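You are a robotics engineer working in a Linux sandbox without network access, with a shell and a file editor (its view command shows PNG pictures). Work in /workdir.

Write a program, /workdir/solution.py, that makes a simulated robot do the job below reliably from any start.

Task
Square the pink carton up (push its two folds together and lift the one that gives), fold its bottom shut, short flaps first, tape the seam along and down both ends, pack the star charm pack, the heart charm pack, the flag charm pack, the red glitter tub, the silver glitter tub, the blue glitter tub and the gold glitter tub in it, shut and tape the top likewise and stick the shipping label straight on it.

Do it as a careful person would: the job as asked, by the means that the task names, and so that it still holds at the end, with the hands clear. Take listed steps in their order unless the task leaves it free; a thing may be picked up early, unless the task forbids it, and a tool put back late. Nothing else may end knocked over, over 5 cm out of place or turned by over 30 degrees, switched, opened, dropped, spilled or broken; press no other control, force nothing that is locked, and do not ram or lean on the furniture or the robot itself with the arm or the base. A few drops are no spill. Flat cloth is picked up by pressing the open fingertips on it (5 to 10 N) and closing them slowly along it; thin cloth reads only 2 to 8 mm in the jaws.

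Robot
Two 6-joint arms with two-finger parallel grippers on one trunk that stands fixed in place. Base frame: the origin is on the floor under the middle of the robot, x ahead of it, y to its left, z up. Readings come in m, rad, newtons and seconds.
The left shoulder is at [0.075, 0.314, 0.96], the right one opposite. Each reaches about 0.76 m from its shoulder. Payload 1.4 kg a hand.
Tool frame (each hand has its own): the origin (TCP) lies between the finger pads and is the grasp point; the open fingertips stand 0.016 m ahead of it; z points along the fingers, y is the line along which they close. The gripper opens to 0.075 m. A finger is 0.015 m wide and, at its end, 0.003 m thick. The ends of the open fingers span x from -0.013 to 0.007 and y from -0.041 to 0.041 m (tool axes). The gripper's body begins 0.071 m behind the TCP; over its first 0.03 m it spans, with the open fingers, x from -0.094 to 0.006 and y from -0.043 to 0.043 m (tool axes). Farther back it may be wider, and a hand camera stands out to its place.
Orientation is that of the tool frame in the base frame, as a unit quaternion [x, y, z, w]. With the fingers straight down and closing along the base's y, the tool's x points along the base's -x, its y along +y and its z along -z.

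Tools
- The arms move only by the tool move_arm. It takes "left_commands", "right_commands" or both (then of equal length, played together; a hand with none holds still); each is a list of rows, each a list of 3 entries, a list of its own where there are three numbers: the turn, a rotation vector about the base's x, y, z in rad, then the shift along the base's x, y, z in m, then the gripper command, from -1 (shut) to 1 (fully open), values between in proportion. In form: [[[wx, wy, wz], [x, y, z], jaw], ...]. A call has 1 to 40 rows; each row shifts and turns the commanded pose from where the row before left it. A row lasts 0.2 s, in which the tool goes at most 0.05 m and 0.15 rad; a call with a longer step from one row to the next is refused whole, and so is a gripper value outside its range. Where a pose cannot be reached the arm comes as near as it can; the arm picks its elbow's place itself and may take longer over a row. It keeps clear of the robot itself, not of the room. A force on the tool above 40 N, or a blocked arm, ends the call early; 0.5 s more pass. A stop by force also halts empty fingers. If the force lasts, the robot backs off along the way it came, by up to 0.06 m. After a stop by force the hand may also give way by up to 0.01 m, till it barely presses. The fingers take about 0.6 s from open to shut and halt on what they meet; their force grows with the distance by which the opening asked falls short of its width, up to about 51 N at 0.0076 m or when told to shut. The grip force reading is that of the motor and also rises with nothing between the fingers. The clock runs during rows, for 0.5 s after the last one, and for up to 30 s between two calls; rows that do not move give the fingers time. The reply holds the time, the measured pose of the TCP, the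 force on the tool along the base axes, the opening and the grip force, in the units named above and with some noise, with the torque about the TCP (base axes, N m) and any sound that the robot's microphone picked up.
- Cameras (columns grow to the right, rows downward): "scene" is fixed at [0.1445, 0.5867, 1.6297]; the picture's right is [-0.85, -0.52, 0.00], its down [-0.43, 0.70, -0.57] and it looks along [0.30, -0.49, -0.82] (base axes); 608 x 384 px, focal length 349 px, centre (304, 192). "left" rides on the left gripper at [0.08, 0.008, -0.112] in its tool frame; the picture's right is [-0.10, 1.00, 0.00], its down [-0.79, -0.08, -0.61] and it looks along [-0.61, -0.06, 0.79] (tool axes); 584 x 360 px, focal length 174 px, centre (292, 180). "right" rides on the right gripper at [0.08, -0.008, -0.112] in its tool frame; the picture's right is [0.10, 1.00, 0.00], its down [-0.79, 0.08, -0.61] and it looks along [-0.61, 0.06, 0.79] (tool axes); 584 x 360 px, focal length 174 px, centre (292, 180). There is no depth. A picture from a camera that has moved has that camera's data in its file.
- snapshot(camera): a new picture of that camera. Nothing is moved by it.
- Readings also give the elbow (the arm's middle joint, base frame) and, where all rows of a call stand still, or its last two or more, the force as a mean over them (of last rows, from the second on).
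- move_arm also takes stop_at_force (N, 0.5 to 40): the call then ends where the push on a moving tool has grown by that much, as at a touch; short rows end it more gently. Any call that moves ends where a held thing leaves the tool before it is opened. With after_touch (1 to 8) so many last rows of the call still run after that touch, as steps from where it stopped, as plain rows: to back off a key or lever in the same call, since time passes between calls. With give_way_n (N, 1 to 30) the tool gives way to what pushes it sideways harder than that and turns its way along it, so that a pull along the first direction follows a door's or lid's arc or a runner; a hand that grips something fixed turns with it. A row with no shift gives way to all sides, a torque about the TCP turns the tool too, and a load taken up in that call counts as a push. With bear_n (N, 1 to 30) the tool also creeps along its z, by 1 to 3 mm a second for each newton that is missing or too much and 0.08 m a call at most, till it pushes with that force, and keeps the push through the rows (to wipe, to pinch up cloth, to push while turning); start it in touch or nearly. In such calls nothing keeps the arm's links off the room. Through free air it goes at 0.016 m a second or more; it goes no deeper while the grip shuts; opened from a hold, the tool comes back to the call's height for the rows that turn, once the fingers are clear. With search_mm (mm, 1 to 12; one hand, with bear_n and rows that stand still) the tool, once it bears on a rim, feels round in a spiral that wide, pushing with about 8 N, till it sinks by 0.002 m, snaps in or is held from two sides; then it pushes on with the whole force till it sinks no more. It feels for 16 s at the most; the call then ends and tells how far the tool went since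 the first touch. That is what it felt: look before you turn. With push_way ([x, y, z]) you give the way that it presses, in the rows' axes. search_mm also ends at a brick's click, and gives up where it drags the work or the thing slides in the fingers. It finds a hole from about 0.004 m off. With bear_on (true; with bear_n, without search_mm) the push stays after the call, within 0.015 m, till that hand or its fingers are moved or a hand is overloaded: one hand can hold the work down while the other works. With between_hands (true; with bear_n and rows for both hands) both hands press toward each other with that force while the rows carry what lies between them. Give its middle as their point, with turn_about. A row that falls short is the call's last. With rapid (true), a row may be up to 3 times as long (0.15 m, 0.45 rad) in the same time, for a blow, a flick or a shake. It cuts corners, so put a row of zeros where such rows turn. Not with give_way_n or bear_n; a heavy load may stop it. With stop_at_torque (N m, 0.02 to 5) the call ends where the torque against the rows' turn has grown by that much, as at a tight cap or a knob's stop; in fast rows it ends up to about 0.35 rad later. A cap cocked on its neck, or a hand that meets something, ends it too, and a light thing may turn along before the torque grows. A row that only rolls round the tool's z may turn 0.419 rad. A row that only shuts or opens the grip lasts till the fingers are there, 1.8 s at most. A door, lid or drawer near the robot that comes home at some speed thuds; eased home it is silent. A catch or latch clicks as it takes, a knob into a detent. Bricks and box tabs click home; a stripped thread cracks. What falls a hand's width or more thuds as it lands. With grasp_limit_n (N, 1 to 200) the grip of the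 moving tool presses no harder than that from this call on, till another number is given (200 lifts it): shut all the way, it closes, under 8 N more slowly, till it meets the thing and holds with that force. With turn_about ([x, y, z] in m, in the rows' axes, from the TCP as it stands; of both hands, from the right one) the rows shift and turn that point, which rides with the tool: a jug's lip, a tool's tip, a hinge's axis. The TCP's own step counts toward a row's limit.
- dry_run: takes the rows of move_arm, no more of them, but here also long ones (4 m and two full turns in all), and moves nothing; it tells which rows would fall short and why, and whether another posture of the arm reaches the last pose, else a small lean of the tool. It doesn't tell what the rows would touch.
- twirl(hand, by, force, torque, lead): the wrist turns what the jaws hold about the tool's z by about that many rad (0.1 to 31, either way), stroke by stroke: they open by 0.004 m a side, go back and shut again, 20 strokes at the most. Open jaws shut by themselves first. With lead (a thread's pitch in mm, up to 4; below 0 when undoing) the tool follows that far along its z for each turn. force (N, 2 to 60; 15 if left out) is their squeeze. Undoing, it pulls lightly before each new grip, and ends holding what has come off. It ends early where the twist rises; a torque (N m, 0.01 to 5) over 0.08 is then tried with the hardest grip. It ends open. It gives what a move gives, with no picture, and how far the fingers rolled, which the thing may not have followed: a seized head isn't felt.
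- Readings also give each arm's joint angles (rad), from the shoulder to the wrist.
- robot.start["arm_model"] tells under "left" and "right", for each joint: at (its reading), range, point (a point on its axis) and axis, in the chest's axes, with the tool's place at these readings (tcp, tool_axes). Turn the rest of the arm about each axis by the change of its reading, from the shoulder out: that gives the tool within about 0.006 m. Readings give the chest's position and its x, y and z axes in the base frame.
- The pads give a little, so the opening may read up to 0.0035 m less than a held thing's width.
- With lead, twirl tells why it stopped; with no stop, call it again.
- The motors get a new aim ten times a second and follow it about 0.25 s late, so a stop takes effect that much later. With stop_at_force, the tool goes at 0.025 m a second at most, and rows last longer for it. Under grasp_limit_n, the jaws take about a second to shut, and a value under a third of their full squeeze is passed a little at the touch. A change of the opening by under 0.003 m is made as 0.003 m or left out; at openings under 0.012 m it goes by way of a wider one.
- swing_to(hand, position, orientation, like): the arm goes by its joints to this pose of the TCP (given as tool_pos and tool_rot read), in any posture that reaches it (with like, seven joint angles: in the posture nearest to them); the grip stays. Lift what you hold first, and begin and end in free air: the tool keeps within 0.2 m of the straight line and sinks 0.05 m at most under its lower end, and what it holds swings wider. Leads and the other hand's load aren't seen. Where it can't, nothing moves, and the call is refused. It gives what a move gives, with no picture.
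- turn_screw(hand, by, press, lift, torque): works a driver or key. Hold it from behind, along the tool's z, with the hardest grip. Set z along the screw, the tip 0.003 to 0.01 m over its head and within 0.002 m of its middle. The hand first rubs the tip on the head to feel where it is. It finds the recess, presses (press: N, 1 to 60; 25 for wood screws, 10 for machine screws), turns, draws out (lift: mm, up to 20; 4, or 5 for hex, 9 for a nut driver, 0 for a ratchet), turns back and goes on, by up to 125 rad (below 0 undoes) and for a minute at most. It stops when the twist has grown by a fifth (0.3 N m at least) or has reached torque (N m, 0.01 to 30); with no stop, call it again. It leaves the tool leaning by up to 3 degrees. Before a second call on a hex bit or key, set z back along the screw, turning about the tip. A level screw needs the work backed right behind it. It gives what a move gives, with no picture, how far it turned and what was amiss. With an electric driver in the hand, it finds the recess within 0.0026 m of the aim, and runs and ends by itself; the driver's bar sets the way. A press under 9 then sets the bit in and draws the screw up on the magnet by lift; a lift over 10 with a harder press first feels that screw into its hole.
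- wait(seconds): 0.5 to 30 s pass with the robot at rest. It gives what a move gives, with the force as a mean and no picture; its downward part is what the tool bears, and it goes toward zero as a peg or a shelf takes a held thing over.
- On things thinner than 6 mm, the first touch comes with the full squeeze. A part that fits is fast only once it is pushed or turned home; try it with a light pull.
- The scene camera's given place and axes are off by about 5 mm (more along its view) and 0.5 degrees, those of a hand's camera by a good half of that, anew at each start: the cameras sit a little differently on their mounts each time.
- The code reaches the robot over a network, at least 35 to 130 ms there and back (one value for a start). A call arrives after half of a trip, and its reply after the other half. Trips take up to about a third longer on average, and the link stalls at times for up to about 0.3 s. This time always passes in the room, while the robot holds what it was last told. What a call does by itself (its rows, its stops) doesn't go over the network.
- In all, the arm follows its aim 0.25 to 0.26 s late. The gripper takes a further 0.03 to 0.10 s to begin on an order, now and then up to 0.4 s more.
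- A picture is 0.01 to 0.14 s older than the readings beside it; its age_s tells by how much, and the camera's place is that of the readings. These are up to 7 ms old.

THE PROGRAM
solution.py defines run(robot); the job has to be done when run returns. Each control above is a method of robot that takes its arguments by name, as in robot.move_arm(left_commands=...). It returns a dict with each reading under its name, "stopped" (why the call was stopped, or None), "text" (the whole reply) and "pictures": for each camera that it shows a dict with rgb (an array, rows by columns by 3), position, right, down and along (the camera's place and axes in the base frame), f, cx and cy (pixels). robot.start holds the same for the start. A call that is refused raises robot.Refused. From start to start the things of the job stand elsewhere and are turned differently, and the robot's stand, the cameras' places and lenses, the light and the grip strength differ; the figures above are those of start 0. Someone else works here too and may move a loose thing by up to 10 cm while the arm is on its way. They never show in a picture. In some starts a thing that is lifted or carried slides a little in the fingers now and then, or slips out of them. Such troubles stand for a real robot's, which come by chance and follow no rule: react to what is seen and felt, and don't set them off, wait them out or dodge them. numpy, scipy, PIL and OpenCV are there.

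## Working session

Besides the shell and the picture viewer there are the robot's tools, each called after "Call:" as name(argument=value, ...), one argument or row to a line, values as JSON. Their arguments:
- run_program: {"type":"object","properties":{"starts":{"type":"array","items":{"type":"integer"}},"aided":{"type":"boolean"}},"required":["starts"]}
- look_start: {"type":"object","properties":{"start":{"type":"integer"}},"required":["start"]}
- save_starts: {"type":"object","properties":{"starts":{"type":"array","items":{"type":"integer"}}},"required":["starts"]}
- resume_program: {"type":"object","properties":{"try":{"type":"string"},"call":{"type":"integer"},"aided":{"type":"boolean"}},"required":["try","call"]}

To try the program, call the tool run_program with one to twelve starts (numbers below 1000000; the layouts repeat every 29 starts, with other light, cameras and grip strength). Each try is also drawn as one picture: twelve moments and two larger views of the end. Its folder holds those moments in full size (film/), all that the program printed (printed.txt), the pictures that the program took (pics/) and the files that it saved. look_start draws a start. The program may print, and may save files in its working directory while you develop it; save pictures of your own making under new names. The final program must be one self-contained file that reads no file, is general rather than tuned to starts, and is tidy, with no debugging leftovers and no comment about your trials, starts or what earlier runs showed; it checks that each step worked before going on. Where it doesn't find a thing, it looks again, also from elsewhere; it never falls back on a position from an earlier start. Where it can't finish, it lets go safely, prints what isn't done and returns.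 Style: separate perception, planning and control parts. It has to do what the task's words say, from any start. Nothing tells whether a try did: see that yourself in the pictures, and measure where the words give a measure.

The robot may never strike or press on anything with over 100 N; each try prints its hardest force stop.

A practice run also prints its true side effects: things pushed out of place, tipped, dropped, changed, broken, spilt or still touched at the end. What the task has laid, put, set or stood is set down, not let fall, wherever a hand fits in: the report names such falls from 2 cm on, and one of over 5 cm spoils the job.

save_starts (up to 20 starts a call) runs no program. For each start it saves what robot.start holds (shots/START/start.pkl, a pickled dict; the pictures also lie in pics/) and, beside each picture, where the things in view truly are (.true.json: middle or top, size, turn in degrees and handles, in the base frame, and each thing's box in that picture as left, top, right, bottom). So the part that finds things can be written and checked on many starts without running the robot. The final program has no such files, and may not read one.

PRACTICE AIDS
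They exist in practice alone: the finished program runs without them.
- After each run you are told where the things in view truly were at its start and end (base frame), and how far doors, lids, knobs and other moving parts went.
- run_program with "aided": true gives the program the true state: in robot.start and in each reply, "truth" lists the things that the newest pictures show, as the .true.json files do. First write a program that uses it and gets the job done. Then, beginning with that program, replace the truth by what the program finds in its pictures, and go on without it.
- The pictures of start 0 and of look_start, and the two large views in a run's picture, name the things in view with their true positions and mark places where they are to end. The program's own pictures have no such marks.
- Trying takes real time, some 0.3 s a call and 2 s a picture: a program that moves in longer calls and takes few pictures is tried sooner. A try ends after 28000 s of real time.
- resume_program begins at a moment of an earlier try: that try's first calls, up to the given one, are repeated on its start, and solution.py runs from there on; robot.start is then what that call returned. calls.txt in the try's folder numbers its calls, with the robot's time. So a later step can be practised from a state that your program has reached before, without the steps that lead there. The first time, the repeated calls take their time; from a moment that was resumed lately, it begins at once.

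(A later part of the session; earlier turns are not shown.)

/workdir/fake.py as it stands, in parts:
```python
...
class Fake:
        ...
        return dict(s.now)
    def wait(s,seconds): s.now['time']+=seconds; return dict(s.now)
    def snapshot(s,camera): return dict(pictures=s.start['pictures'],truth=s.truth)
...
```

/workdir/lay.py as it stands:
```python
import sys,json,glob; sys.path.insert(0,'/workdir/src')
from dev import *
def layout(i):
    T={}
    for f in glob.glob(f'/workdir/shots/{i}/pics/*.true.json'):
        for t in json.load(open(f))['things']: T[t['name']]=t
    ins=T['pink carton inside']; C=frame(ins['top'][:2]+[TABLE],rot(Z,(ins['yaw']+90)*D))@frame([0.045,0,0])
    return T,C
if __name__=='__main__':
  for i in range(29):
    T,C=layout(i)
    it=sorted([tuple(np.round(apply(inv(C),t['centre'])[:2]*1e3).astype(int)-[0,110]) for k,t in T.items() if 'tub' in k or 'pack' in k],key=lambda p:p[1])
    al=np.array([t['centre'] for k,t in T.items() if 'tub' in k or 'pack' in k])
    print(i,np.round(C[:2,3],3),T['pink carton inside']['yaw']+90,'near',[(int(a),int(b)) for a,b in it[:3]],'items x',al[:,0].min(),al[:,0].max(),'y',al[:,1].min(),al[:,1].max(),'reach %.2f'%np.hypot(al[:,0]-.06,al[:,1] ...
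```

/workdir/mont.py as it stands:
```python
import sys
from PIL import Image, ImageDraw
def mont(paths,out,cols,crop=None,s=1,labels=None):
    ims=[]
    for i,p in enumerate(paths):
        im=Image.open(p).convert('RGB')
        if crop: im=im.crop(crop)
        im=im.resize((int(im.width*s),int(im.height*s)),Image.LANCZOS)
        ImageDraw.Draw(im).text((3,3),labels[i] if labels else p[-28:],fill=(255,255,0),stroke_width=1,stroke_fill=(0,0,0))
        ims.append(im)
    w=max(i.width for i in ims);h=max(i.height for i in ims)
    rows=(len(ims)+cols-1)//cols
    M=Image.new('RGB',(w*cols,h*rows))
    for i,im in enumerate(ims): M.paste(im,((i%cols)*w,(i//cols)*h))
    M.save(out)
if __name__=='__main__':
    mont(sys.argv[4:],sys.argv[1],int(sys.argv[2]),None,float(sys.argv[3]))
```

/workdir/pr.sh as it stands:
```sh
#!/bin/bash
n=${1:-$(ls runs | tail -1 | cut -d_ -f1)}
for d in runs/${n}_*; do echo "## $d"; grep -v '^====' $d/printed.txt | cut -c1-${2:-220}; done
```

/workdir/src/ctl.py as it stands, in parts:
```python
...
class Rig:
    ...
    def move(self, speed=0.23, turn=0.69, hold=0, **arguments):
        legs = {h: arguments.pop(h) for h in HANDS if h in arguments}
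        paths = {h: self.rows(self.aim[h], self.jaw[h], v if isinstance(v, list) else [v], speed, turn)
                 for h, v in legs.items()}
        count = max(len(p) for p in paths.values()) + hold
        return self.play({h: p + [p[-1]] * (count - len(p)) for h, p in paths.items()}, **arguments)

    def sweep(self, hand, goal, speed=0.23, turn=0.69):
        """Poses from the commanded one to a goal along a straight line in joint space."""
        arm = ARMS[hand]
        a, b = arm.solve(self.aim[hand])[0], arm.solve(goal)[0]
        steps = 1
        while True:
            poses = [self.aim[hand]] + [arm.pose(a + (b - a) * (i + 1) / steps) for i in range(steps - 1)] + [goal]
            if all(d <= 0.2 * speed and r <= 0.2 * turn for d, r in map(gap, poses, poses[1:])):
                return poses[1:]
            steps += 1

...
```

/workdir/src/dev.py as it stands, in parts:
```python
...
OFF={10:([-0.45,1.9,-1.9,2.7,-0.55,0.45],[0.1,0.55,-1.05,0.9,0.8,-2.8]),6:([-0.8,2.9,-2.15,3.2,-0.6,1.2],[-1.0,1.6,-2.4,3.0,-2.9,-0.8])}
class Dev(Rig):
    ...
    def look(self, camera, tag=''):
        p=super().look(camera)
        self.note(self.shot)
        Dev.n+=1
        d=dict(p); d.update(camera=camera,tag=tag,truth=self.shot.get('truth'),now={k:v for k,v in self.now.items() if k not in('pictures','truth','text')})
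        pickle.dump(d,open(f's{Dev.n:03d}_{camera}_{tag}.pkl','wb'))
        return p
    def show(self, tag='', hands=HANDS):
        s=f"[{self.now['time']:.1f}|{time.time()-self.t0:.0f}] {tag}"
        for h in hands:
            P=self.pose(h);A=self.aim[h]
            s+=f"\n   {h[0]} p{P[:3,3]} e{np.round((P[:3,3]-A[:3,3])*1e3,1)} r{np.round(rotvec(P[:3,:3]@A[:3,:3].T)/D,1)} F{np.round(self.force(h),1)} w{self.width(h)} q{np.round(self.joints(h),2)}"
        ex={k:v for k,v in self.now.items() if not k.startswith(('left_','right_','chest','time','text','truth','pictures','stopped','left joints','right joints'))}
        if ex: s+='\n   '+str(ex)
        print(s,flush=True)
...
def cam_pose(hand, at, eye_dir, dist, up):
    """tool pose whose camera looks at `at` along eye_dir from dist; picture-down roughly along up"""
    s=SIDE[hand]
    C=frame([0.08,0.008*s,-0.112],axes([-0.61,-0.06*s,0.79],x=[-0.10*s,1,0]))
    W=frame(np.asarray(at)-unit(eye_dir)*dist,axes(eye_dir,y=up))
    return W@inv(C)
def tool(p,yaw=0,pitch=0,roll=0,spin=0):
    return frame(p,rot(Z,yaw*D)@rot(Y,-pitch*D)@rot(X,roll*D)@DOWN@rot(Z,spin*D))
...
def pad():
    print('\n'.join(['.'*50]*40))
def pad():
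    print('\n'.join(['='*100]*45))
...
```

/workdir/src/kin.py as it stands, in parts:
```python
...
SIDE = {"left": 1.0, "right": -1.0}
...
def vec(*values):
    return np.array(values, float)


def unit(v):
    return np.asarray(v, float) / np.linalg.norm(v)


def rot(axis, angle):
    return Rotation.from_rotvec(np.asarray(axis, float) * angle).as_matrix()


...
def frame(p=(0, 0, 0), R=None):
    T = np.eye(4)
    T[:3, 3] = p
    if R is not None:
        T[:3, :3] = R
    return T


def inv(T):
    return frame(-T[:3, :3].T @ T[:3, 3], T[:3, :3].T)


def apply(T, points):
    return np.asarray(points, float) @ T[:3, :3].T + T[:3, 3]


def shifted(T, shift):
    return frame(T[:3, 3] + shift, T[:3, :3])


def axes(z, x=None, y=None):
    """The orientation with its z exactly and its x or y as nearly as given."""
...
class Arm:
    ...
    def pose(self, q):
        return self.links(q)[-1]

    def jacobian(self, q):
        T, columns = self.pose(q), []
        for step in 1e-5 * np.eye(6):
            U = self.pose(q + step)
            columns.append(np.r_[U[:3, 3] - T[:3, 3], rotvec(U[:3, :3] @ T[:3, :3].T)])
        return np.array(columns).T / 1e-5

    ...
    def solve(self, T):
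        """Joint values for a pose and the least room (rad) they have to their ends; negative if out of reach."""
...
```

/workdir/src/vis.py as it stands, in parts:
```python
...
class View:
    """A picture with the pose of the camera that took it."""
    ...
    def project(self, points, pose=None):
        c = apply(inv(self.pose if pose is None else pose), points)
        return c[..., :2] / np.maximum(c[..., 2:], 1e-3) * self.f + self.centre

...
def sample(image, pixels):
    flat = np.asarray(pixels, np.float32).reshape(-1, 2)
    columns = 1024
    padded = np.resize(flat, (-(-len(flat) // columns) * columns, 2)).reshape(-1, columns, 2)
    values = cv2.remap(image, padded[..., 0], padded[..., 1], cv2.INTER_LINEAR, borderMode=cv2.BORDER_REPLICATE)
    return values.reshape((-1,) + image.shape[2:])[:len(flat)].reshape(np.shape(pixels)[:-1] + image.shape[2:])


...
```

View /workdir/v/a.png

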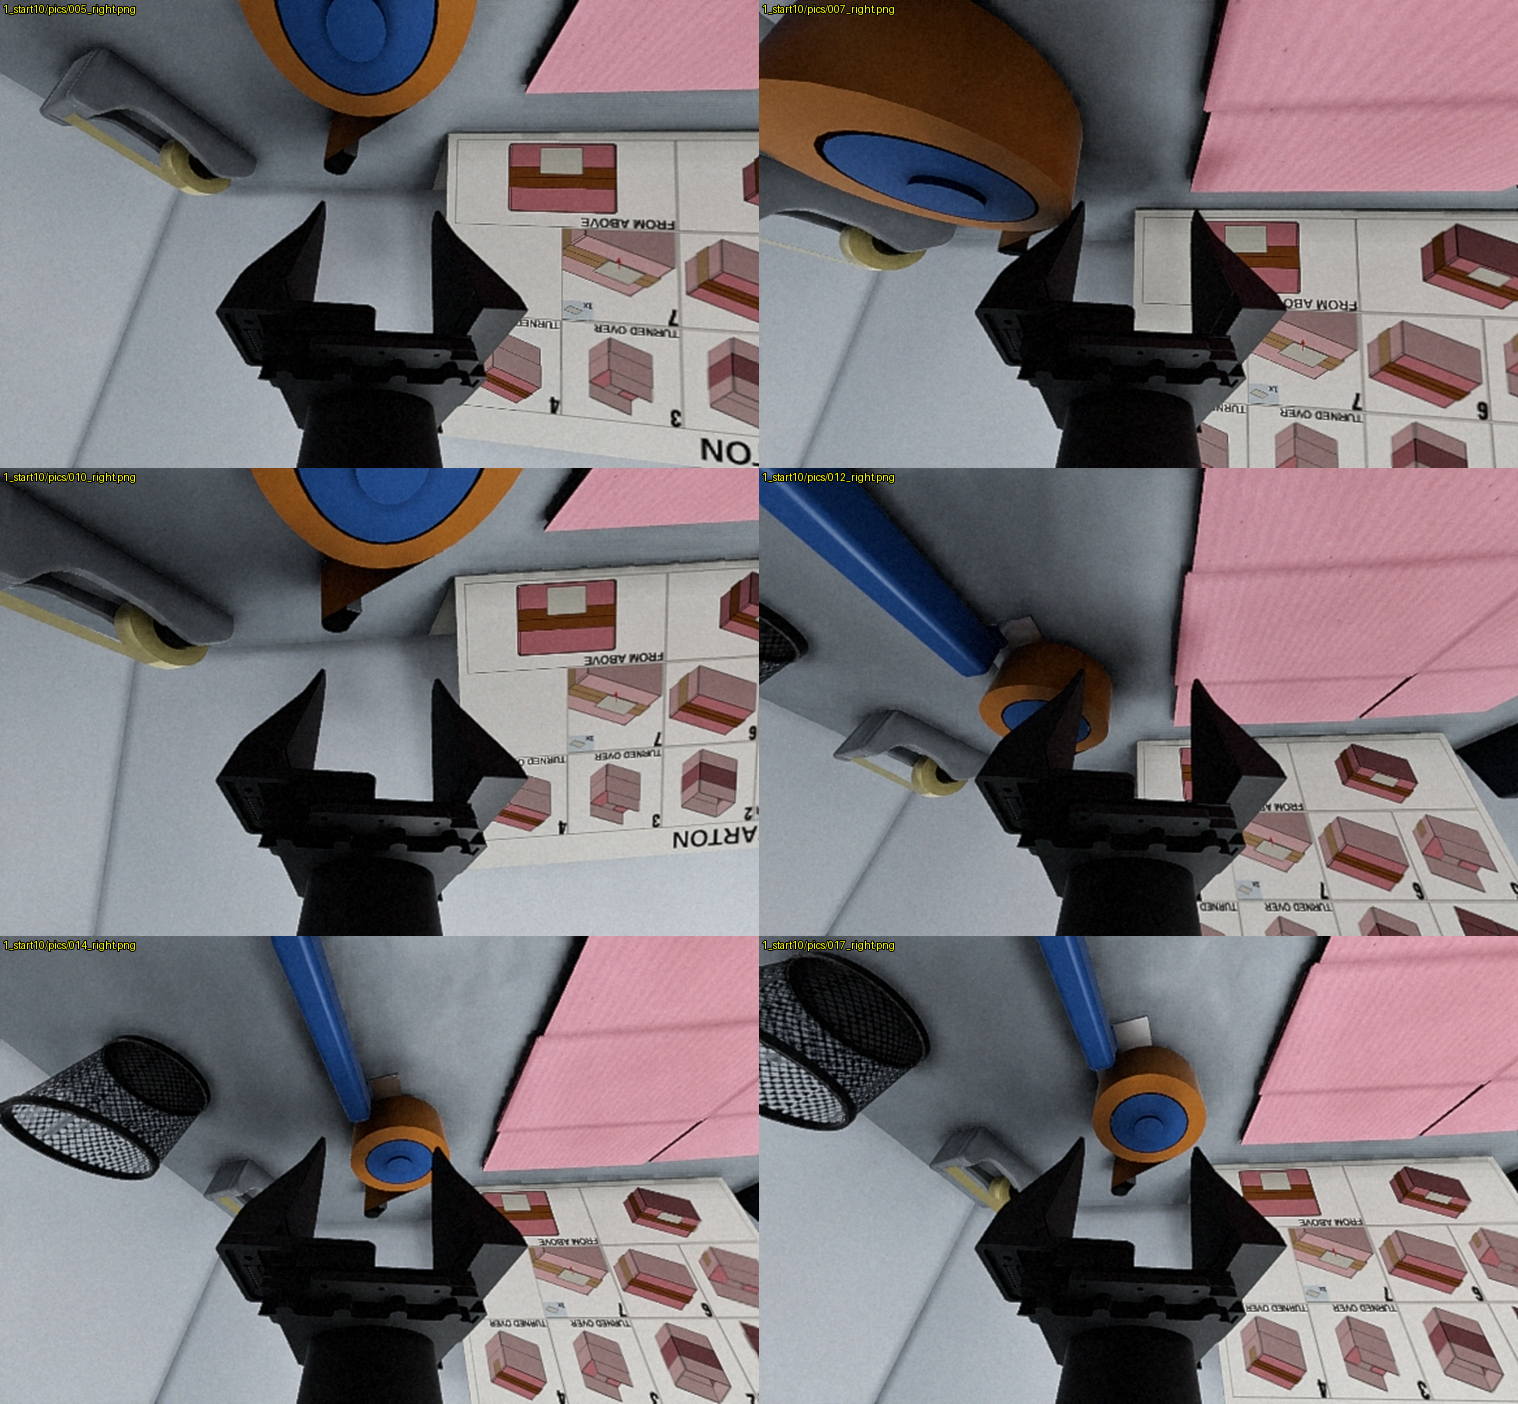

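```bash
cd /workdir && cat > solution.py <<'E'
import sys; sys.path.insert(0,'/workdir/src')
from dev import *
def gun(g):
    t=[t for t in g.now.get('truth') or [] if 'gun' in t['name']]
    print('   gun',{k:v for k,v in t[0].items() if k not in('name','box')} if t else None)
def run(robot):
    g=Dev(robot)
    g.move(right=tool([0.38,-0.42,0.95],pitch=15),left=tool([0.3,0.2,1.0]))
    g.look('right')
    t=g.truth.get('blue tape gun') or dict(centre=[0.544,-0.526,0.769],yaw=10,handles=[[0.455,-0.559,0.769]])
    yaw=t['yaw']; h=np.array(t['handles'][0]); G=frame(t['centre'],rot(Z,yaw*D))
    T=tool(h+G[:3,0]*0.035+[0,0,-0.006],yaw=yaw,pitch=30)
    g.move(right=[shifted(T,[0,0,0.07])],hold=1); g.look('right')
    g.move(right=T,speed=0.1,hold=1); g.show('at',['right']); g.look('right')
    g.move(right=-1,hold=4); g.show('grip',['right']); gun(g)
    TG=inv(g.pose('right'))@G; print(TG)
    g.move(right=shifted(T,[0,0,0.12]),speed=0.1,hold=3); g.show('lift',['right']); gun(g); g.look('right')
    for i,(p,R) in enumerate((([0.45,-0.12,0.90],rot(Z,40*D)),)):
        W=frame(p,R); g.move(right=W@inv(TG),hold=2); g.show('show',['right'])
        W=g.pose('right')@TG
        for at,e,d,up in (([0.12,0,0],[0,0,-1],0.19,[0,-1,0]),([0.12,0,0],[0,-1,-0.7],0.2,[0,-1,0.5]),([0.05,0,0],[0,-0.2,-1],0.22,[0,-1,0])):
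            C=cam_pose('left',apply(W,at),R@unit(e)-0.5*R@unit(up),d,R@up)
            g.move(left=g.sweep('left',C),hold=1); g.look('left'); gun(g)
    g.move(left=g.sweep('left',tool([0.3,0.2,1.0])))
    W=frame([0.42,-0.1,0.98],rot(Y,30*D)@rot(X,90*D)); g.move(right=g.sweep('right',W@inv(TG)),hold=2); g.show('roll',['right']); g.look('scene'); g.look('left'); gun(g)
    for p in ([0.5,0.13,0.92],[0.52,0.08,0.88]):
        C=frame(p,axes([0.3,-1,-0.0],x=[0,0,-1])@rot(Y,-10*D)); g.move(left=g.sweep('left',C),hold=1); g.look('left')
    pad()
E
python3 fake.py 10
```

```text
Still running in the background as job /tmp/bash_jobs.1000/e691389ced83 (pid 2221).
```

```bash
cd /workdir && kill -- -$(cat /tmp/bash_jobs.1000/e691389ced83/pid); python3 - <<'E'
s=open('src/ctl.py').read()
a=s.index('        steps = 1\n        while True:'); b=s.index('    def wait(')
s=s[:a]+'''        fine = [arm.pose(a + (b - a) * s) for s in np.linspace(0, 1, 13)]
        steps = max(1, int(np.ceil(12 * max(max(d / speed, r / turn) for d, r in map(gap, fine, fine[1:])) / 0.19)))
        return [arm.pose(a + (b - a) * (i + 1) / steps) for i in range(steps - 1)] + [goal]

'''+s[b:]
open('src/ctl.py','w').write(s)
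E
timeout 60 python3 fake.py 10
```

```text
10 time 38 6 warnings
   UNREACHABLE left [0.3117 0.1864 0.9971] [0.4074 0.3321 1.4087 1.5566 1.6128 0.2714] -0.020575003870117126 [32.4|0] roll
   UNREACHABLE left [ 0.5205 -0.0307  0.9447] [0.6855 1.4749 0.2402 2.4772 1.7522 0.0035] -2.663776113878393 [32.4|0] roll
   UNREACHABLE left [0.4864 0.004  0.9412] [ 0.6455  1.2223  0.2402  1.88    1.6346 -0.1363] -1.1097945947368655 [32.4|0] roll
   UNREACHABLE left [ 0.4723 -0.0736  0.9753] [0.7708 1.3864 0.2402 2.4122 1.6634 0.0364] -2.500475858521631 [32.4|0] roll
   UNREACHABLE left [0.5312 0.1197 0.9313] [ 0.0568  0.7693  2.064  -1.6177  0.4892  0.477 ] -0.08171091463331193 
   UNREACHABLE left [0.5113 0.1055 0.901 ] [ 0.0828  0.9219  2.0448 -1.909   0.4146  0.4257] -0.37304311046824834 
```

```bash
cd /workdir && cat >> src/dev.py <<'E'
def eye(at,d,hand='left',**k):
    """tool pose with the target d from the camera, 15 deg off the tool's z"""
    T=tool([0,0,0],**k); s=SIDE[hand]
    return shifted(T,np.asarray(at)-apply(T,vec(0.08,0.008*s,-0.112)+d*vec(-np.sin(15*D),0,np.cos(15*D))))
E
python3 - <<'E'
s=open('solution.py').read()
a=s.index("        for at,e,d,up in")
s=s[:a]+'''        for at,d,k in (([0.11,0,0.0],0.21,dict(yaw=-40,pitch=15)),([0.12,0,0],0.18,dict(yaw=-60,pitch=55))):
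            g.move(left=g.sweep('left',eye(apply(W,at),d,**k)),hold=1); g.look('left'); gun(g)
    g.move(left=g.sweep('left',tool([0.3,0.25,0.95],pitch=20)))
    W=frame([0.40,-0.08,0.95],rot(Y,20*D)@rot(X,90*D)); g.move(right=g.sweep('right',W@inv(TG)),hold=2); g.show('roll',['right']); g.look('scene'); g.look('left'); gun(g)
    W=g.pose('right')@TG
    for at,d,k in (([0.10,0,0.0],0.22,dict(yaw=-70,pitch=60)),([0.13,0,0.0],0.18,dict(yaw=-75,pitch=70))):
        g.move(left=g.sweep('left',eye(apply(W,at),d,**k)),hold=1); g.look('left'); gun(g)
    pad()
'''
s=s.replace("[0.45,-0.12,0.90]","[0.42,-0.07,0.86]")
open('solution.py','w').write(s)
E
timeout 60 python3 fake.py 10
```

```text
10 time 29 1 warnings
   UNREACHABLE left [0.4834 0.0142 0.9559] [ 0.6     1.0858  0.2402  1.5239  1.5589 -0.0673] -0.2257215596194672 [24.2|0] roll
```

```bash
cd /workdir && sed -i 's/0.21,dict(yaw=-40,pitch=15)/0.21,dict(yaw=-40,pitch=25)/' solution.py && timeout 60 python3 fake.py 10
```

```text
10 time 28 0 warnings
```

Call:
run_program(
  starts=[39],
  aided=true,
)

```text
start 39: the program ran to its end; ended at 30 s after 22 calls; force stops 0; side effects: parcel gun is still touched; picture: runs/012_start39/film.png
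truly, at the start (base frame, m): star charm pack middle [0.608, 0.064, 0.753], turned 97.0 degrees; pink carton inside top [0.48, -0.135, 0.818], turned -90.0 degrees; heart charm pack middle [0.48, 0.141, 0.753], turned 152.0 degrees; flag charm pack middle [0.499, 0.049, 0.753], turned 60.0 degrees; red glitter tub middle [0.576, 0.169, 0.758], turned -143.0 degrees; silver glitter tub middle [0.391, 0.151, 0.758], turned -126.0 degrees; blue glitter tub middle [0.662, 0.222, 0.758], turned -32.0 degrees; gold glitter tub middle [0.388, 0.042, 0.758], turned 94.0 degrees; shipping label middle [0.673, 0.12, 0.815], turned -90.0 degrees; pink carton left bottom flap middle [0.44, -0.1, 0.748], turned to 0.0 degrees (shut 90.0, open 0.0); pink carton front bottom flap middle [0.436, -0.135, 0.742], turned to 0.0 degrees (shut 90.0, open 0.0); pink carton left wall middle [0.525, -0.1, 0.748], turned to 2.0 degrees (shut 90.0, open 0.0); pink carton back bottom flap middle [0.436, -0.285, 0.751], turned to 0.0 degrees (shut 90.0, open 0.0); pink carton right bottom flap middle [0.44, -0.32, 0.744], turned to -0.0 degrees (shut 90.0, open 0.0); pink carton back wall middle [0.525, -0.285, 0.751], turned to 178.0 degrees (shut 90.0, open 0.0); pink carton left top flap middle [0.61, -0.1, 0.748], turned to 0.0 degrees (shut 90.0, open 0.0)
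truly, at the end (base frame, m): star charm pack middle [0.608, 0.064, 0.753], turned 97.0 degrees; pink carton inside top [0.48, -0.135, 0.818], turned -90.0 degrees; heart charm pack middle [0.48, 0.141, 0.753], turned 152.0 degrees; flag charm pack middle [0.499, 0.049, 0.753], turned 60.0 degrees; red glitter tub middle [0.576, 0.169, 0.758], turned -143.0 degrees; silver glitter tub middle [0.391, 0.151, 0.758], turned -126.0 degrees; blue glitter tub middle [0.662, 0.222, 0.758], turned -32.0 degrees; gold glitter tub middle [0.388, 0.042, 0.758], turned 94.0 degrees; shipping label middle [0.673, 0.12, 0.815], turned -90.0 degrees; blue tape gun middle [0.4, -0.085, 0.923], turned -3.0 degrees; pink carton left wall middle [0.525, -0.1, 0.748], turned to 2.0 degrees (shut 90.0, open 0.0); pink carton left bottom flap middle [0.44, -0.1, 0.748], turned to 0.0 degrees (shut 90.0, open 0.0); pink carton front bottom flap middle [0.436, -0.135, 0.742], turned to 0.0 degrees (shut 90.0, open 0.0); pink carton left top flap middle [0.61, -0.1, 0.748], turned to 0.0 degrees (shut 90.0, open 0.0); pink carton front top flap middle [0.614, -0.135, 0.742], turned to 0.0 degrees (shut 90.0, open 0.0); pink carton back bottom flap middle [0.436, -0.285, 0.751], turned to 0.0 degrees (shut 90.0, open 0.0)
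truly, parts that move: pink carton left bottom flap turns from 90 (shut) to 0 (open) degrees: 0 at the start, 0 to 0 on the way, 0 at the end; pink carton front bottom flap turns from 90 (shut) to 0 (open) degrees: 0 at the start, 0 to 0 on the way, 0 at the end; pink carton left wall turns from 90 (shut) to 0 (open) degrees: 2 at the start, 2 to 2 on the way, 2 at the end; pink carton back bottom flap turns from 90 (shut) to 0 (open) degrees: 0 at the start, 0 to 0 on the way, 0 at the end; pink carton right bottom flap turns from 90 (shut) to 0 (open) degrees: -0 at the start, -0 to -0 on the way, -0 at the end; pink carton back wall turns from 90 (shut) to 0 (open) degrees: 178 at the start, 178 to 178 on the way, 178 at the end; pink carton left top flap turns from 90 (shut) to 0 (open) degrees: 0 at the start, 0 to 0 on the way, 0 at the end; pink carton right wall turns from 90 (shut) to 0 (open) degrees: 2 at the start, 2 to 2 on the way, 2 at the end
                                                                                                                                                                                                                                                                                                                                                                                                                                                                                                                                                                                                                                                                                                                                                                                                                                                                                                                                                                                                                                                                                                                                                                                                                                                                                                                                                                                                                                                                                  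                                                                                                                                                                                                                                                                                                                                                                                                                                                                                                                                                                                                                                                                                                                                                                                                                                                                                                                                                                                                                                                                                                                .
```

```bash
cd /workdir && ./pr.sh 012 230 | grep -v '^ *\.*$'; python3 mont.py v/a.png 2 1.3 $(ls runs/012_start39/pics/*.png | tail -8)
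```

```text
## runs/012_start39
[5.8|11] at
   r p[ 0.4862 -0.552   0.765 ] e[-3.3  1.   2. ] r[-0.3  0.7 -0.6] F[-0.9  1.   1.9] w0.075 q[-0.6   0.85  1.52  0.37  1.22 -0.64]
[7.9|17] grip
   r p[ 0.4873 -0.5526  0.7649] e[-2.2  0.4  1.9] r[-0.1  0.1 -0.6] F[ 1.  -0.8  2.5] w0.0218 q[-0.6   0.85  1.52  0.36  1.21 -0.64]
   gun {'centre': [0.544, -0.52, 0.769], 'size': [0.307, 0.125, 0.058], 'yaw': 9.0, 'tilt': 0, 'foot_top_z': [0.74, 0.798], 'handles': [[0.455, -0.552, 0.769]]}
[[-0.867   0.0081 -0.4983 -0.0543]
 [ 0.0103  0.9999 -0.0016  0.0169]
 [ 0.4983 -0.0066 -0.867   0.0264]
 [ 0.      0.      0.      1.    ]]
[10.3|23] lift
   r p[ 0.4821 -0.5517  0.8747] e[-7.4  1.2 -8.3] r[ 0.4  2.3 -0.8] F[ 2.1 -1.1 -6.1] w0.0218 q[-0.6   0.7   1.32  0.76  1.22 -0.64]
   gun {'centre': [0.538, -0.519, 0.874], 'size': [0.307, 0.125, 0.058], 'yaw': 9.0, 'tilt': 3, 'foot_top_z': [0.838, 0.911], 'handles': [[0.449, -0.551, 0.878]]}
[13.4|32] show
   r p[ 0.3713 -0.1312  0.8493] e[-12.9  -9.8  -6.6] r[-1.8  2.9  0.4] F[-4.2 -1.3 -3.9] w0.0218 q[ 0.47  0.2   2.18  0.3   1.45 -0.15]
   gun {'centre': [0.408, -0.078, 0.849], 'size': [0.307, 0.125, 0.058], 'yaw': 39.0, 'tilt': 4, 'foot_top_z': [0.809, 0.889], 'handles': [[0.347, -0.15, 0.855]]}
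   gun {'centre': [0.409, -0.078, 0.849], 'size': [0.307, 0.125, 0.058], 'yaw': 39.0, 'tilt': 4, 'foot_top_z': [0.809, 0.889], 'handles': [[0.347, -0.15, 0.855]]}
[24.9|57] roll
   r p[ 0.3369 -0.0784  0.939 ] e[ -0.7  -2.5 -16.3] r[-1.3  5.4 -1.1] F[ 1.3  0.6 -2.7] w0.0218 q[ 0.24  0.18  2.8  -1.06  0.75  1.75]
   gun {'centre': [0.398, -0.082, 0.924], 'size': [0.307, 0.125, 0.058], 'yaw': -2.0, 'tilt': 88, 'foot_top_z': [0.8, 1.049], 'handles': [[0.306, -0.079, 0.95]]}
   gun {'centre': [0.398, -0.082, 0.924], 'size': [0.307, 0.125, 0.058], 'yaw': -2.0, 'tilt': 88, 'foot_top_z': [0.799, 1.049], 'handles': [[0.306, -0.079, 0.95]]}
   gun {'centre': [0.4, -0.085, 0.923], 'size': [0.307, 0.125, 0.058], 'yaw': -3.0, 'tilt': 88, 'foot_top_z': [0.797, 1.049], 'handles': [[0.309, -0.081, 0.95]]}
```

View /workdir/v/a.png

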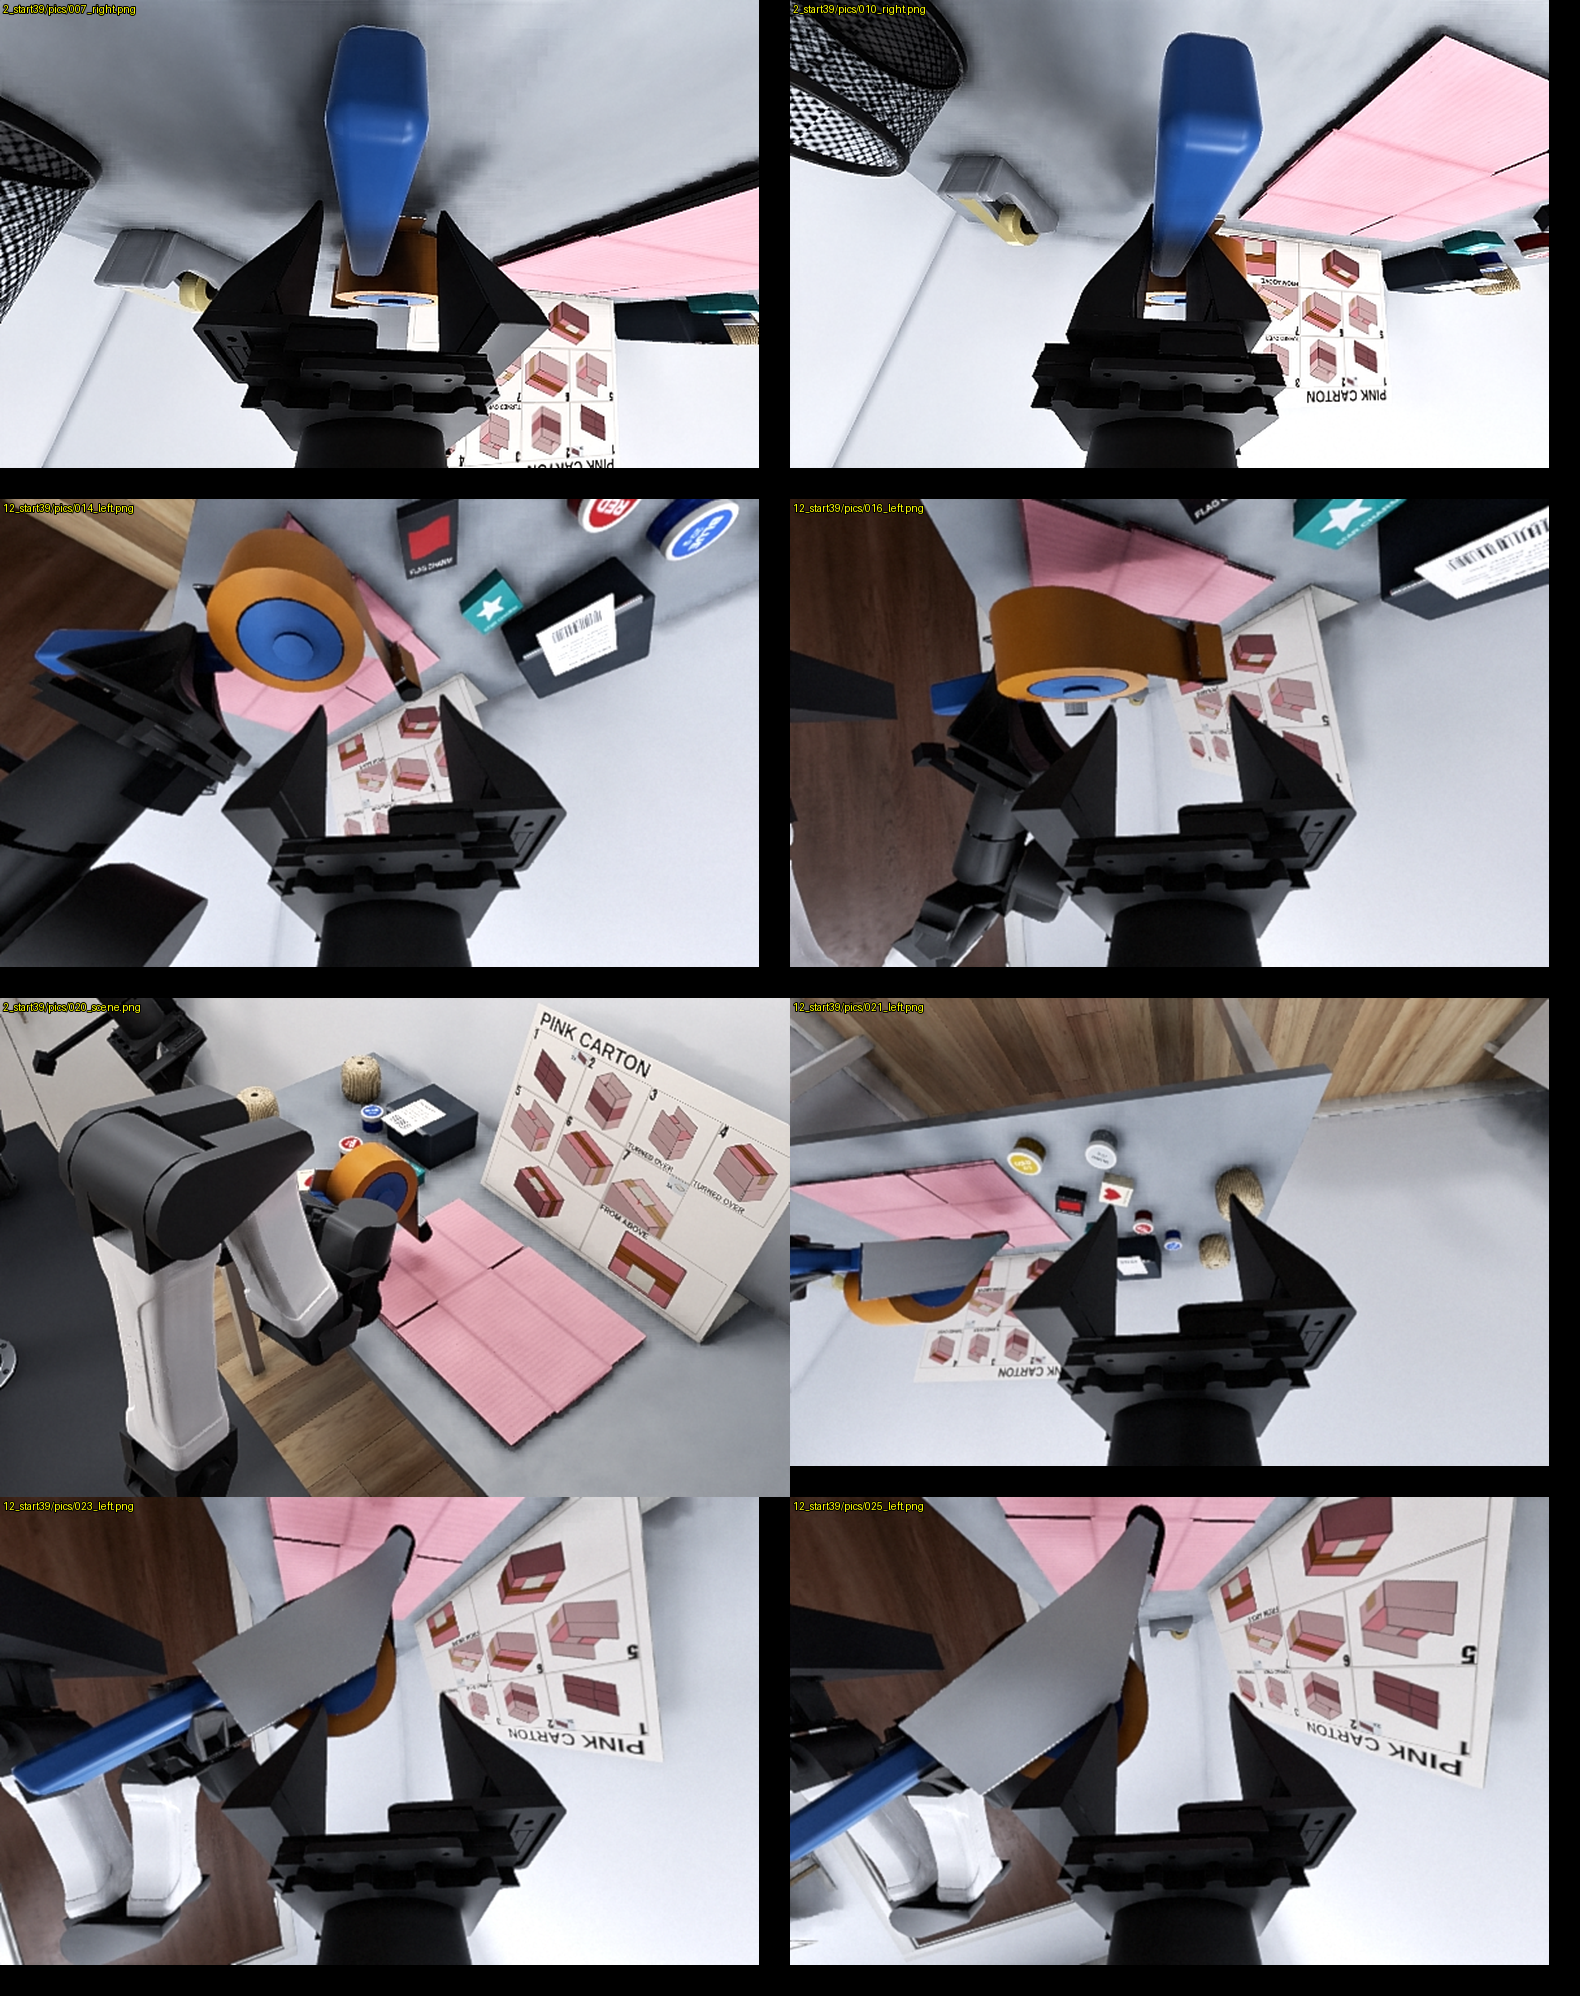

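```bash
cd /workdir && cat > rect.py <<'E'
import sys,glob; sys.path.insert(0,'/workdir/src')
from dev import *; from vis import *
from PIL import Image,ImageDraw
def load(path,lay):
    d=pickle.load(open(path,'rb')); n=d['now']; P={};R={}
    for h,o in zip(HANDS,OFF[lay]):
        R[h]=frame(n[h+'_tool_pos'],Rotation.from_quat(n[h+'_tool_rot']).as_matrix()); a=ARMS[h]; q=a.solve(R[h])[0]
        P[h]=a.pose(q+np.array(o)*D)@inv(a.pose(q))@R[h]
    v=View(d); c=d['camera']
    if c!='scene': v.pose=P[c]@inv(R[c])@v.given
    return v,P,d
def rectify(v,W,z,xr,yr,res=0.0004,gain=1):
    xs=np.arange(*xr,res); ys=np.arange(yr[1],yr[0],-res); gx,gy=np.meshgrid(xs,ys)
    im=sample(v.rgb,v.project(apply(W,np.dstack([gx,gy,gx*0+z]))))
    im=Image.fromarray((255*(np.clip(im,0,255)/255)**gain).astype(np.uint8)); dr=ImageDraw.Draw(im)
    for x in np.arange(np.ceil(xr[0]/0.02)*0.02,xr[1],0.02):
        for y in np.arange(np.ceil(yr[0]/0.02)*0.02,yr[1],0.02):
            u,w=(x-xr[0])/res,(yr[1]-y)/res; dr.ellipse([u-1,w-1,u+1,w+1],fill=(0,255,0))
        dr.text(((x-xr[0])/res,2),'%d'%round(x*1e3),fill=(0,255,0))
    for y in np.arange(np.ceil(yr[0]/0.02)*0.02,yr[1],0.02): dr.text((2,(yr[1]-y)/res),'%d'%round(y*1e3),fill=(0,255,0))
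    return im
def stack(ims,out):
    M=Image.new('RGB',(max(i.width for i in ims),sum(i.height for i in ims))); y=0
    for i in ims: M.paste(i,(0,y)); y+=i.height
    M.save(out)
E
cat > /tmp/g.py <<'E'
import sys; sys.path.insert(0,'/workdir')
from rect import *
TG=np.array([[-0.867,0.0081,-0.4983,-0.0543],[0.0103,0.9999,-0.0016,0.0229],[0.4983,-0.0066,-0.867,0.0264],[0,0,0,1]])
F=sorted(glob.glob('runs/012_start39/s0*left*.pkl')); print(F)
v,P,d=load(F[0],10); W=P['right']@TG
ims=[rectify(v,W,0.025,(-0.17,0.19),(-0.08,0.08),gain=0.6)]
v,P,d=load(F[1],10); W=P['right']@TG
ims.append(rectify(v,W@frame(R=rot(X,90*D)),0.03,(-0.17,0.19),(-0.05,0.05),gain=0.6))
v,P,d=load(F[-1],10); W=P['right']@TG
ims.append(rectify(v,W,-0.028,(-0.17,0.19),(-0.08,0.08),gain=0.6))
stack(ims,'v/a.png')
E
python3 /tmp/g.py
```

```text
['runs/012_start39/s005_left_.pkl', 'runs/012_start39/s006_left_.pkl', 'runs/012_start39/s008_left_.pkl', 'runs/012_start39/s009_left_.pkl', 'runs/012_start39/s010_left_.pkl']
```

View /workdir/v/a.png

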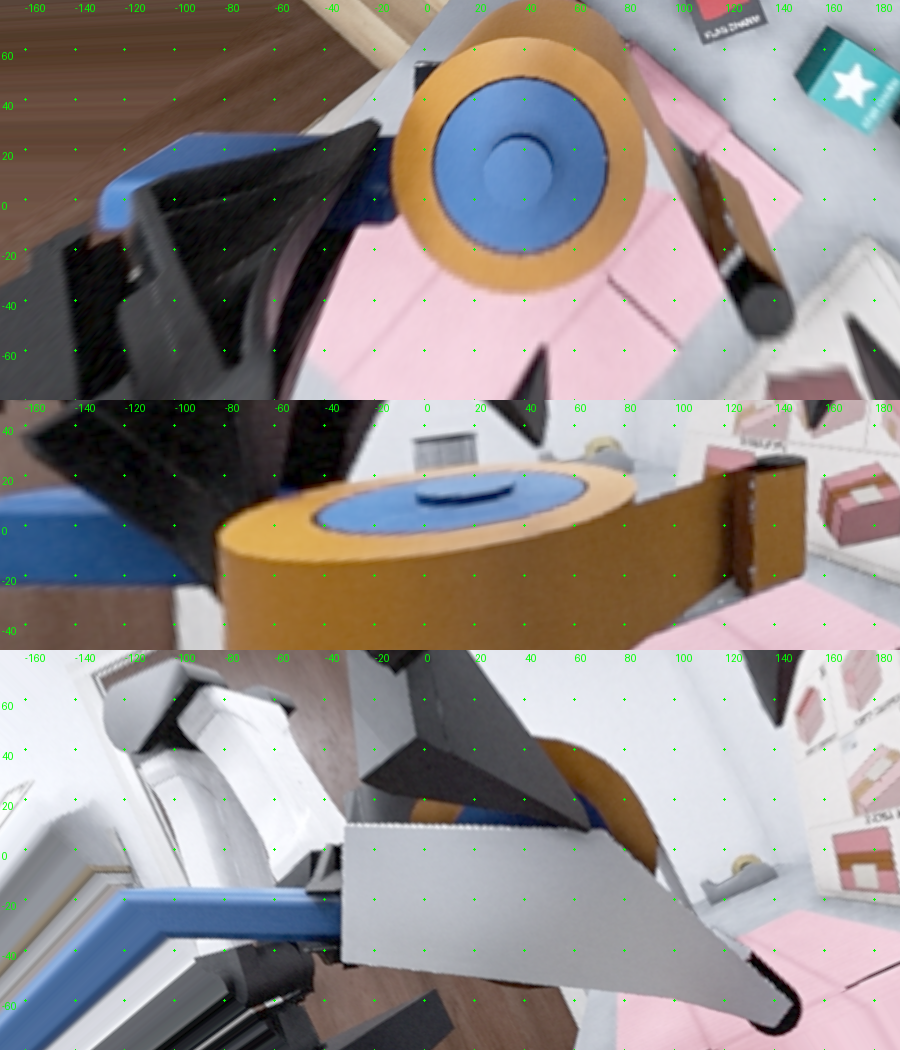

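```bash
cd /workdir
cat > /tmp/k.py <<'E'
import sys,glob; sys.path.insert(0,'/workdir/src')
from dev import *
for h in HANDS:
  for run in ('010_start10','010_start39','012_start39'):
    DQ=[];TA=[]
    for r in pickle.load(open(f'runs/{run}/trace.pkl','rb')):
        if not r['ok']: continue
        d=r[h]; a=ARMS[h]; DQ.append(d['q']-a.solve(d['sent'])[0]); TA.append(a.jacobian(d['q']).T@np.r_[d['F'],d['M']])
    DQ=np.array(DQ);TA=np.array(TA)
    k=(TA*TA).sum(0)/(TA*DQ).sum(0)
    print(h,run,'K',np.round(k),'res mrad',np.round((DQ-TA/k).std(0)*1e3),'max dq',np.round(abs(DQ).max(0)*1e3))
E
python3 /tmp/k.py
cat > /tmp/s.py <<'E'
import sys; sys.path.insert(0,'/workdir/src')
from dev import *
ROLLER=vec(.1435,-.0525,0)
def gunpose(B,s,z,th):
    # B: frame on top centre, x = against travel (toward start end), z up
    R=B[:3,:3]@rot(Y,th*D)@rot(X,90*D)
    return frame(apply(B,[s,0,z])-R@ROLLER,R)
path=[(.14,-.045,90),(.12,-.045,88),(.12,.01,85),(0,.01,55),(-.12,.01,30),(-.12,-.05,30),(-.13,-.05,65)]
for top in (.845,.92):
  out=[]
  for gam in (0,15,30,45):
    GT=tool([-.058,-.017,-.005],pitch=gam)
    for phi in range(-180,180,15):
        best=(-9,)
        for x in (.35,.4,.45,.5,.55):
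          for y in np.arange(-.35,.1,.05):
            B=frame([x,y,top],rot(Z,phi*D)); m=9
            for p in path:
                m=min(m,ARMS['right'].solve(gunpose(B,*p)@GT)[1])
                if m<best[0]: break
            if m>best[0]: best=(round(m,2),x,round(y,2))
        if best[0]>-0.05: out.append((gam,phi,best))
  print(top); 
  for gam in (0,15,30,45): print('  gam',gam,' '.join(f"{o[1]}:{o[2][0]}@{o[2][1]},{o[2][2]}" for o in out if o[0]==gam))
E
timeout 500 python3 /tmp/s.py
```

```text
left 010_start10 K [338. 449. 364.  26.  15.   9.] res mrad [ 2.  3.  6. 29. 21.  5.] max dq [ 31.  19.  18.  94. 135.  61.]
left 010_start39 K [322. 426. 250.  23.  14.   9.] res mrad [ 3.  6. 10. 26. 17.  7.] max dq [ 31.  22.  29. 104. 171.  60.]
left 012_start39 K [ -56. -116.  144.  349.  -87. -767.] res mrad [ 5.  6.  5. 13. 10. 15.] max dq [14. 14. 23. 34. 20. 30.]
right 010_start10 K [   325.    327. -98870.     42.     14.     11.] res mrad [ 3.  7.  8. 38. 27. 12.] max dq [ 29.  33.  18. 110. 204.  76.]
right 010_start39 K [331. 612. 437.  26.  15.  11.] res mrad [ 3.  7.  9. 32. 31. 15.] max dq [ 40.  30.  22. 123. 230. 108.]
right 012_start39 K [349. 335. 536.  32.  37.  21.] res mrad [ 3.  8.  7. 30.  8. 10.] max dq [ 7. 15. 15. 73. 21. 21.]
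0.845
  gam 0 
  gam 15 -45:-0.04@0.35,-0.35
  gam 30 -15:-0.04@0.35,-0.2
  gam 45 
0.92
  gam 0 
  gam 15 
  gam 30 
  gam 45 
```

```bash
cd /workdir && cat > /tmp/s2.py <<'E'
exec(open('/tmp/s.py').read().split('for top in')[0])
for top,gam,phi,x,y in ((.845,30,0,.38,-.15),(.845,30,-15,.35,-.2),(.845,15,-45,.35,-.35),(.92,30,-15,.35,-.2)):
    GT=tool([-.058,-.017,-.005],pitch=gam); B=frame([x,y,top],rot(Z,phi*D)); print(top,gam,phi,x,y)
    for p in path[1:]:
        T=gunpose(B,*p)@GT; q,m=ARMS['right'].solve(T); print('  ',p,np.round(T[:3,3],2),np.round(q,2),round(m,2))
E
timeout 100 python3 /tmp/s2.py
```

```text
0.845 30 0 0.38 -0.15
   (0.12, -0.045, 88) [ 0.53 -0.14  1.  ] [-0.02  0.83  1.04  1.27  0.52  1.52] 0.26
   (0.12, 0.01, 85) [ 0.52 -0.14  1.06] [-0.02  0.75  0.97  1.38  0.52  1.52] 0.15
   (0, 0.01, 55) [ 0.29 -0.14  1.04] [-0.05 -0.36  2.44  0.54  0.49  1.48] 0.46
   (-0.12, 0.01, 30) [ 0.1  -0.14  0.99] [-1.2  -0.58  3.01  1.92  0.77 -0.84] -0.39
   (-0.12, -0.05, 30) [ 0.1  -0.14  0.93] [-1.2   0.06  3.14  1.15  0.77 -0.84] -0.09
   (-0.13, -0.05, 65) [ 0.2  -0.14  0.99] [-0.09 -0.68  2.74  0.81  0.49  1.39] 0.32
0.845 30 -15 0.35 -0.2
   (0.12, -0.045, 88) [ 0.49 -0.23  1.  ] [-0.24  0.52  1.56  0.98  0.53  1.62] 0.44
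   (0.12, 0.01, 85) [ 0.48 -0.23  1.06] [-0.23  0.42  1.49  1.1   0.53  1.63] 0.43
   (0, 0.01, 55) [ 0.27 -0.17  1.04] [-0.19 -0.74  2.63  0.53  0.57  1.68] 0.37
   (-0.12, 0.01, 30) [ 0.08 -0.12  0.99] [ 2.71 -0.44  2.84  1.58  2.76 -1.8 ] -0.04
   (-0.12, -0.05, 30) [ 0.08 -0.12  0.93] [ 2.71 -0.06  2.98  1.07  2.76 -1.8 ] 0.08
   (-0.13, -0.05, 65) [ 0.17 -0.15  0.99] [-0.06 -1.34  2.87  0.91  0.63  1.88] 0.18
0.845 15 -45 0.35 -0.35
   (0.12, -0.045, 88) [ 0.46 -0.45  1.  ] [-0.78  0.54  1.71  0.82  0.26  1.6 ] 0.23
   (0.12, 0.01, 85) [ 0.45 -0.44  1.06] [-0.78  0.42  1.67  0.94  0.26  1.6 ] 0.23
   (0, 0.01, 55) [ 0.29 -0.29  1.04] [-0.77 -0.61  2.73  0.36  0.27  1.62] 0.24
   (-0.12, 0.01, 30) [ 0.16 -0.15  0.99] [ 2.28 -0.48  2.98  1.51  2.94 -1.75] 0.02
   (-0.12, -0.05, 30) [ 0.16 -0.15  0.93] [ 2.28  0.1   3.09  0.81  2.94 -1.75] -0.04
   (-0.13, -0.05, 65) [ 0.22 -0.22  0.99] [-0.74 -1.3   3.01  0.85  0.28  1.72] 0.04
0.92 30 -15 0.35 -0.2
   (0.12, -0.045, 88) [ 0.49 -0.23  1.08] [-0.24  0.48  1.31  1.26  0.53  1.62] 0.27
   (0.12, 0.01, 85) [ 0.48 -0.23  1.13] [-0.23  0.44  1.16  1.41  0.53  1.63] 0.13
   (0, 0.01, 55) [ 0.27 -0.17  1.12] [-0.19 -0.72  2.33  0.82  0.57  1.68] 0.37
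   (-0.12, 0.01, 30) [ 0.08 -0.12  1.06] [ 2.71 -0.61  2.59  2.    2.76 -1.8 ] -0.46
   (-0.12, -0.05, 30) [ 0.08 -0.12  1.  ] [ 2.71 -0.49  2.8   1.68  2.76 -1.8 ] -0.14
   (-0.13, -0.05, 65) [ 0.17 -0.15  1.07] [-0.06 -1.18  2.56  1.06  0.63  1.88] 0.18
```

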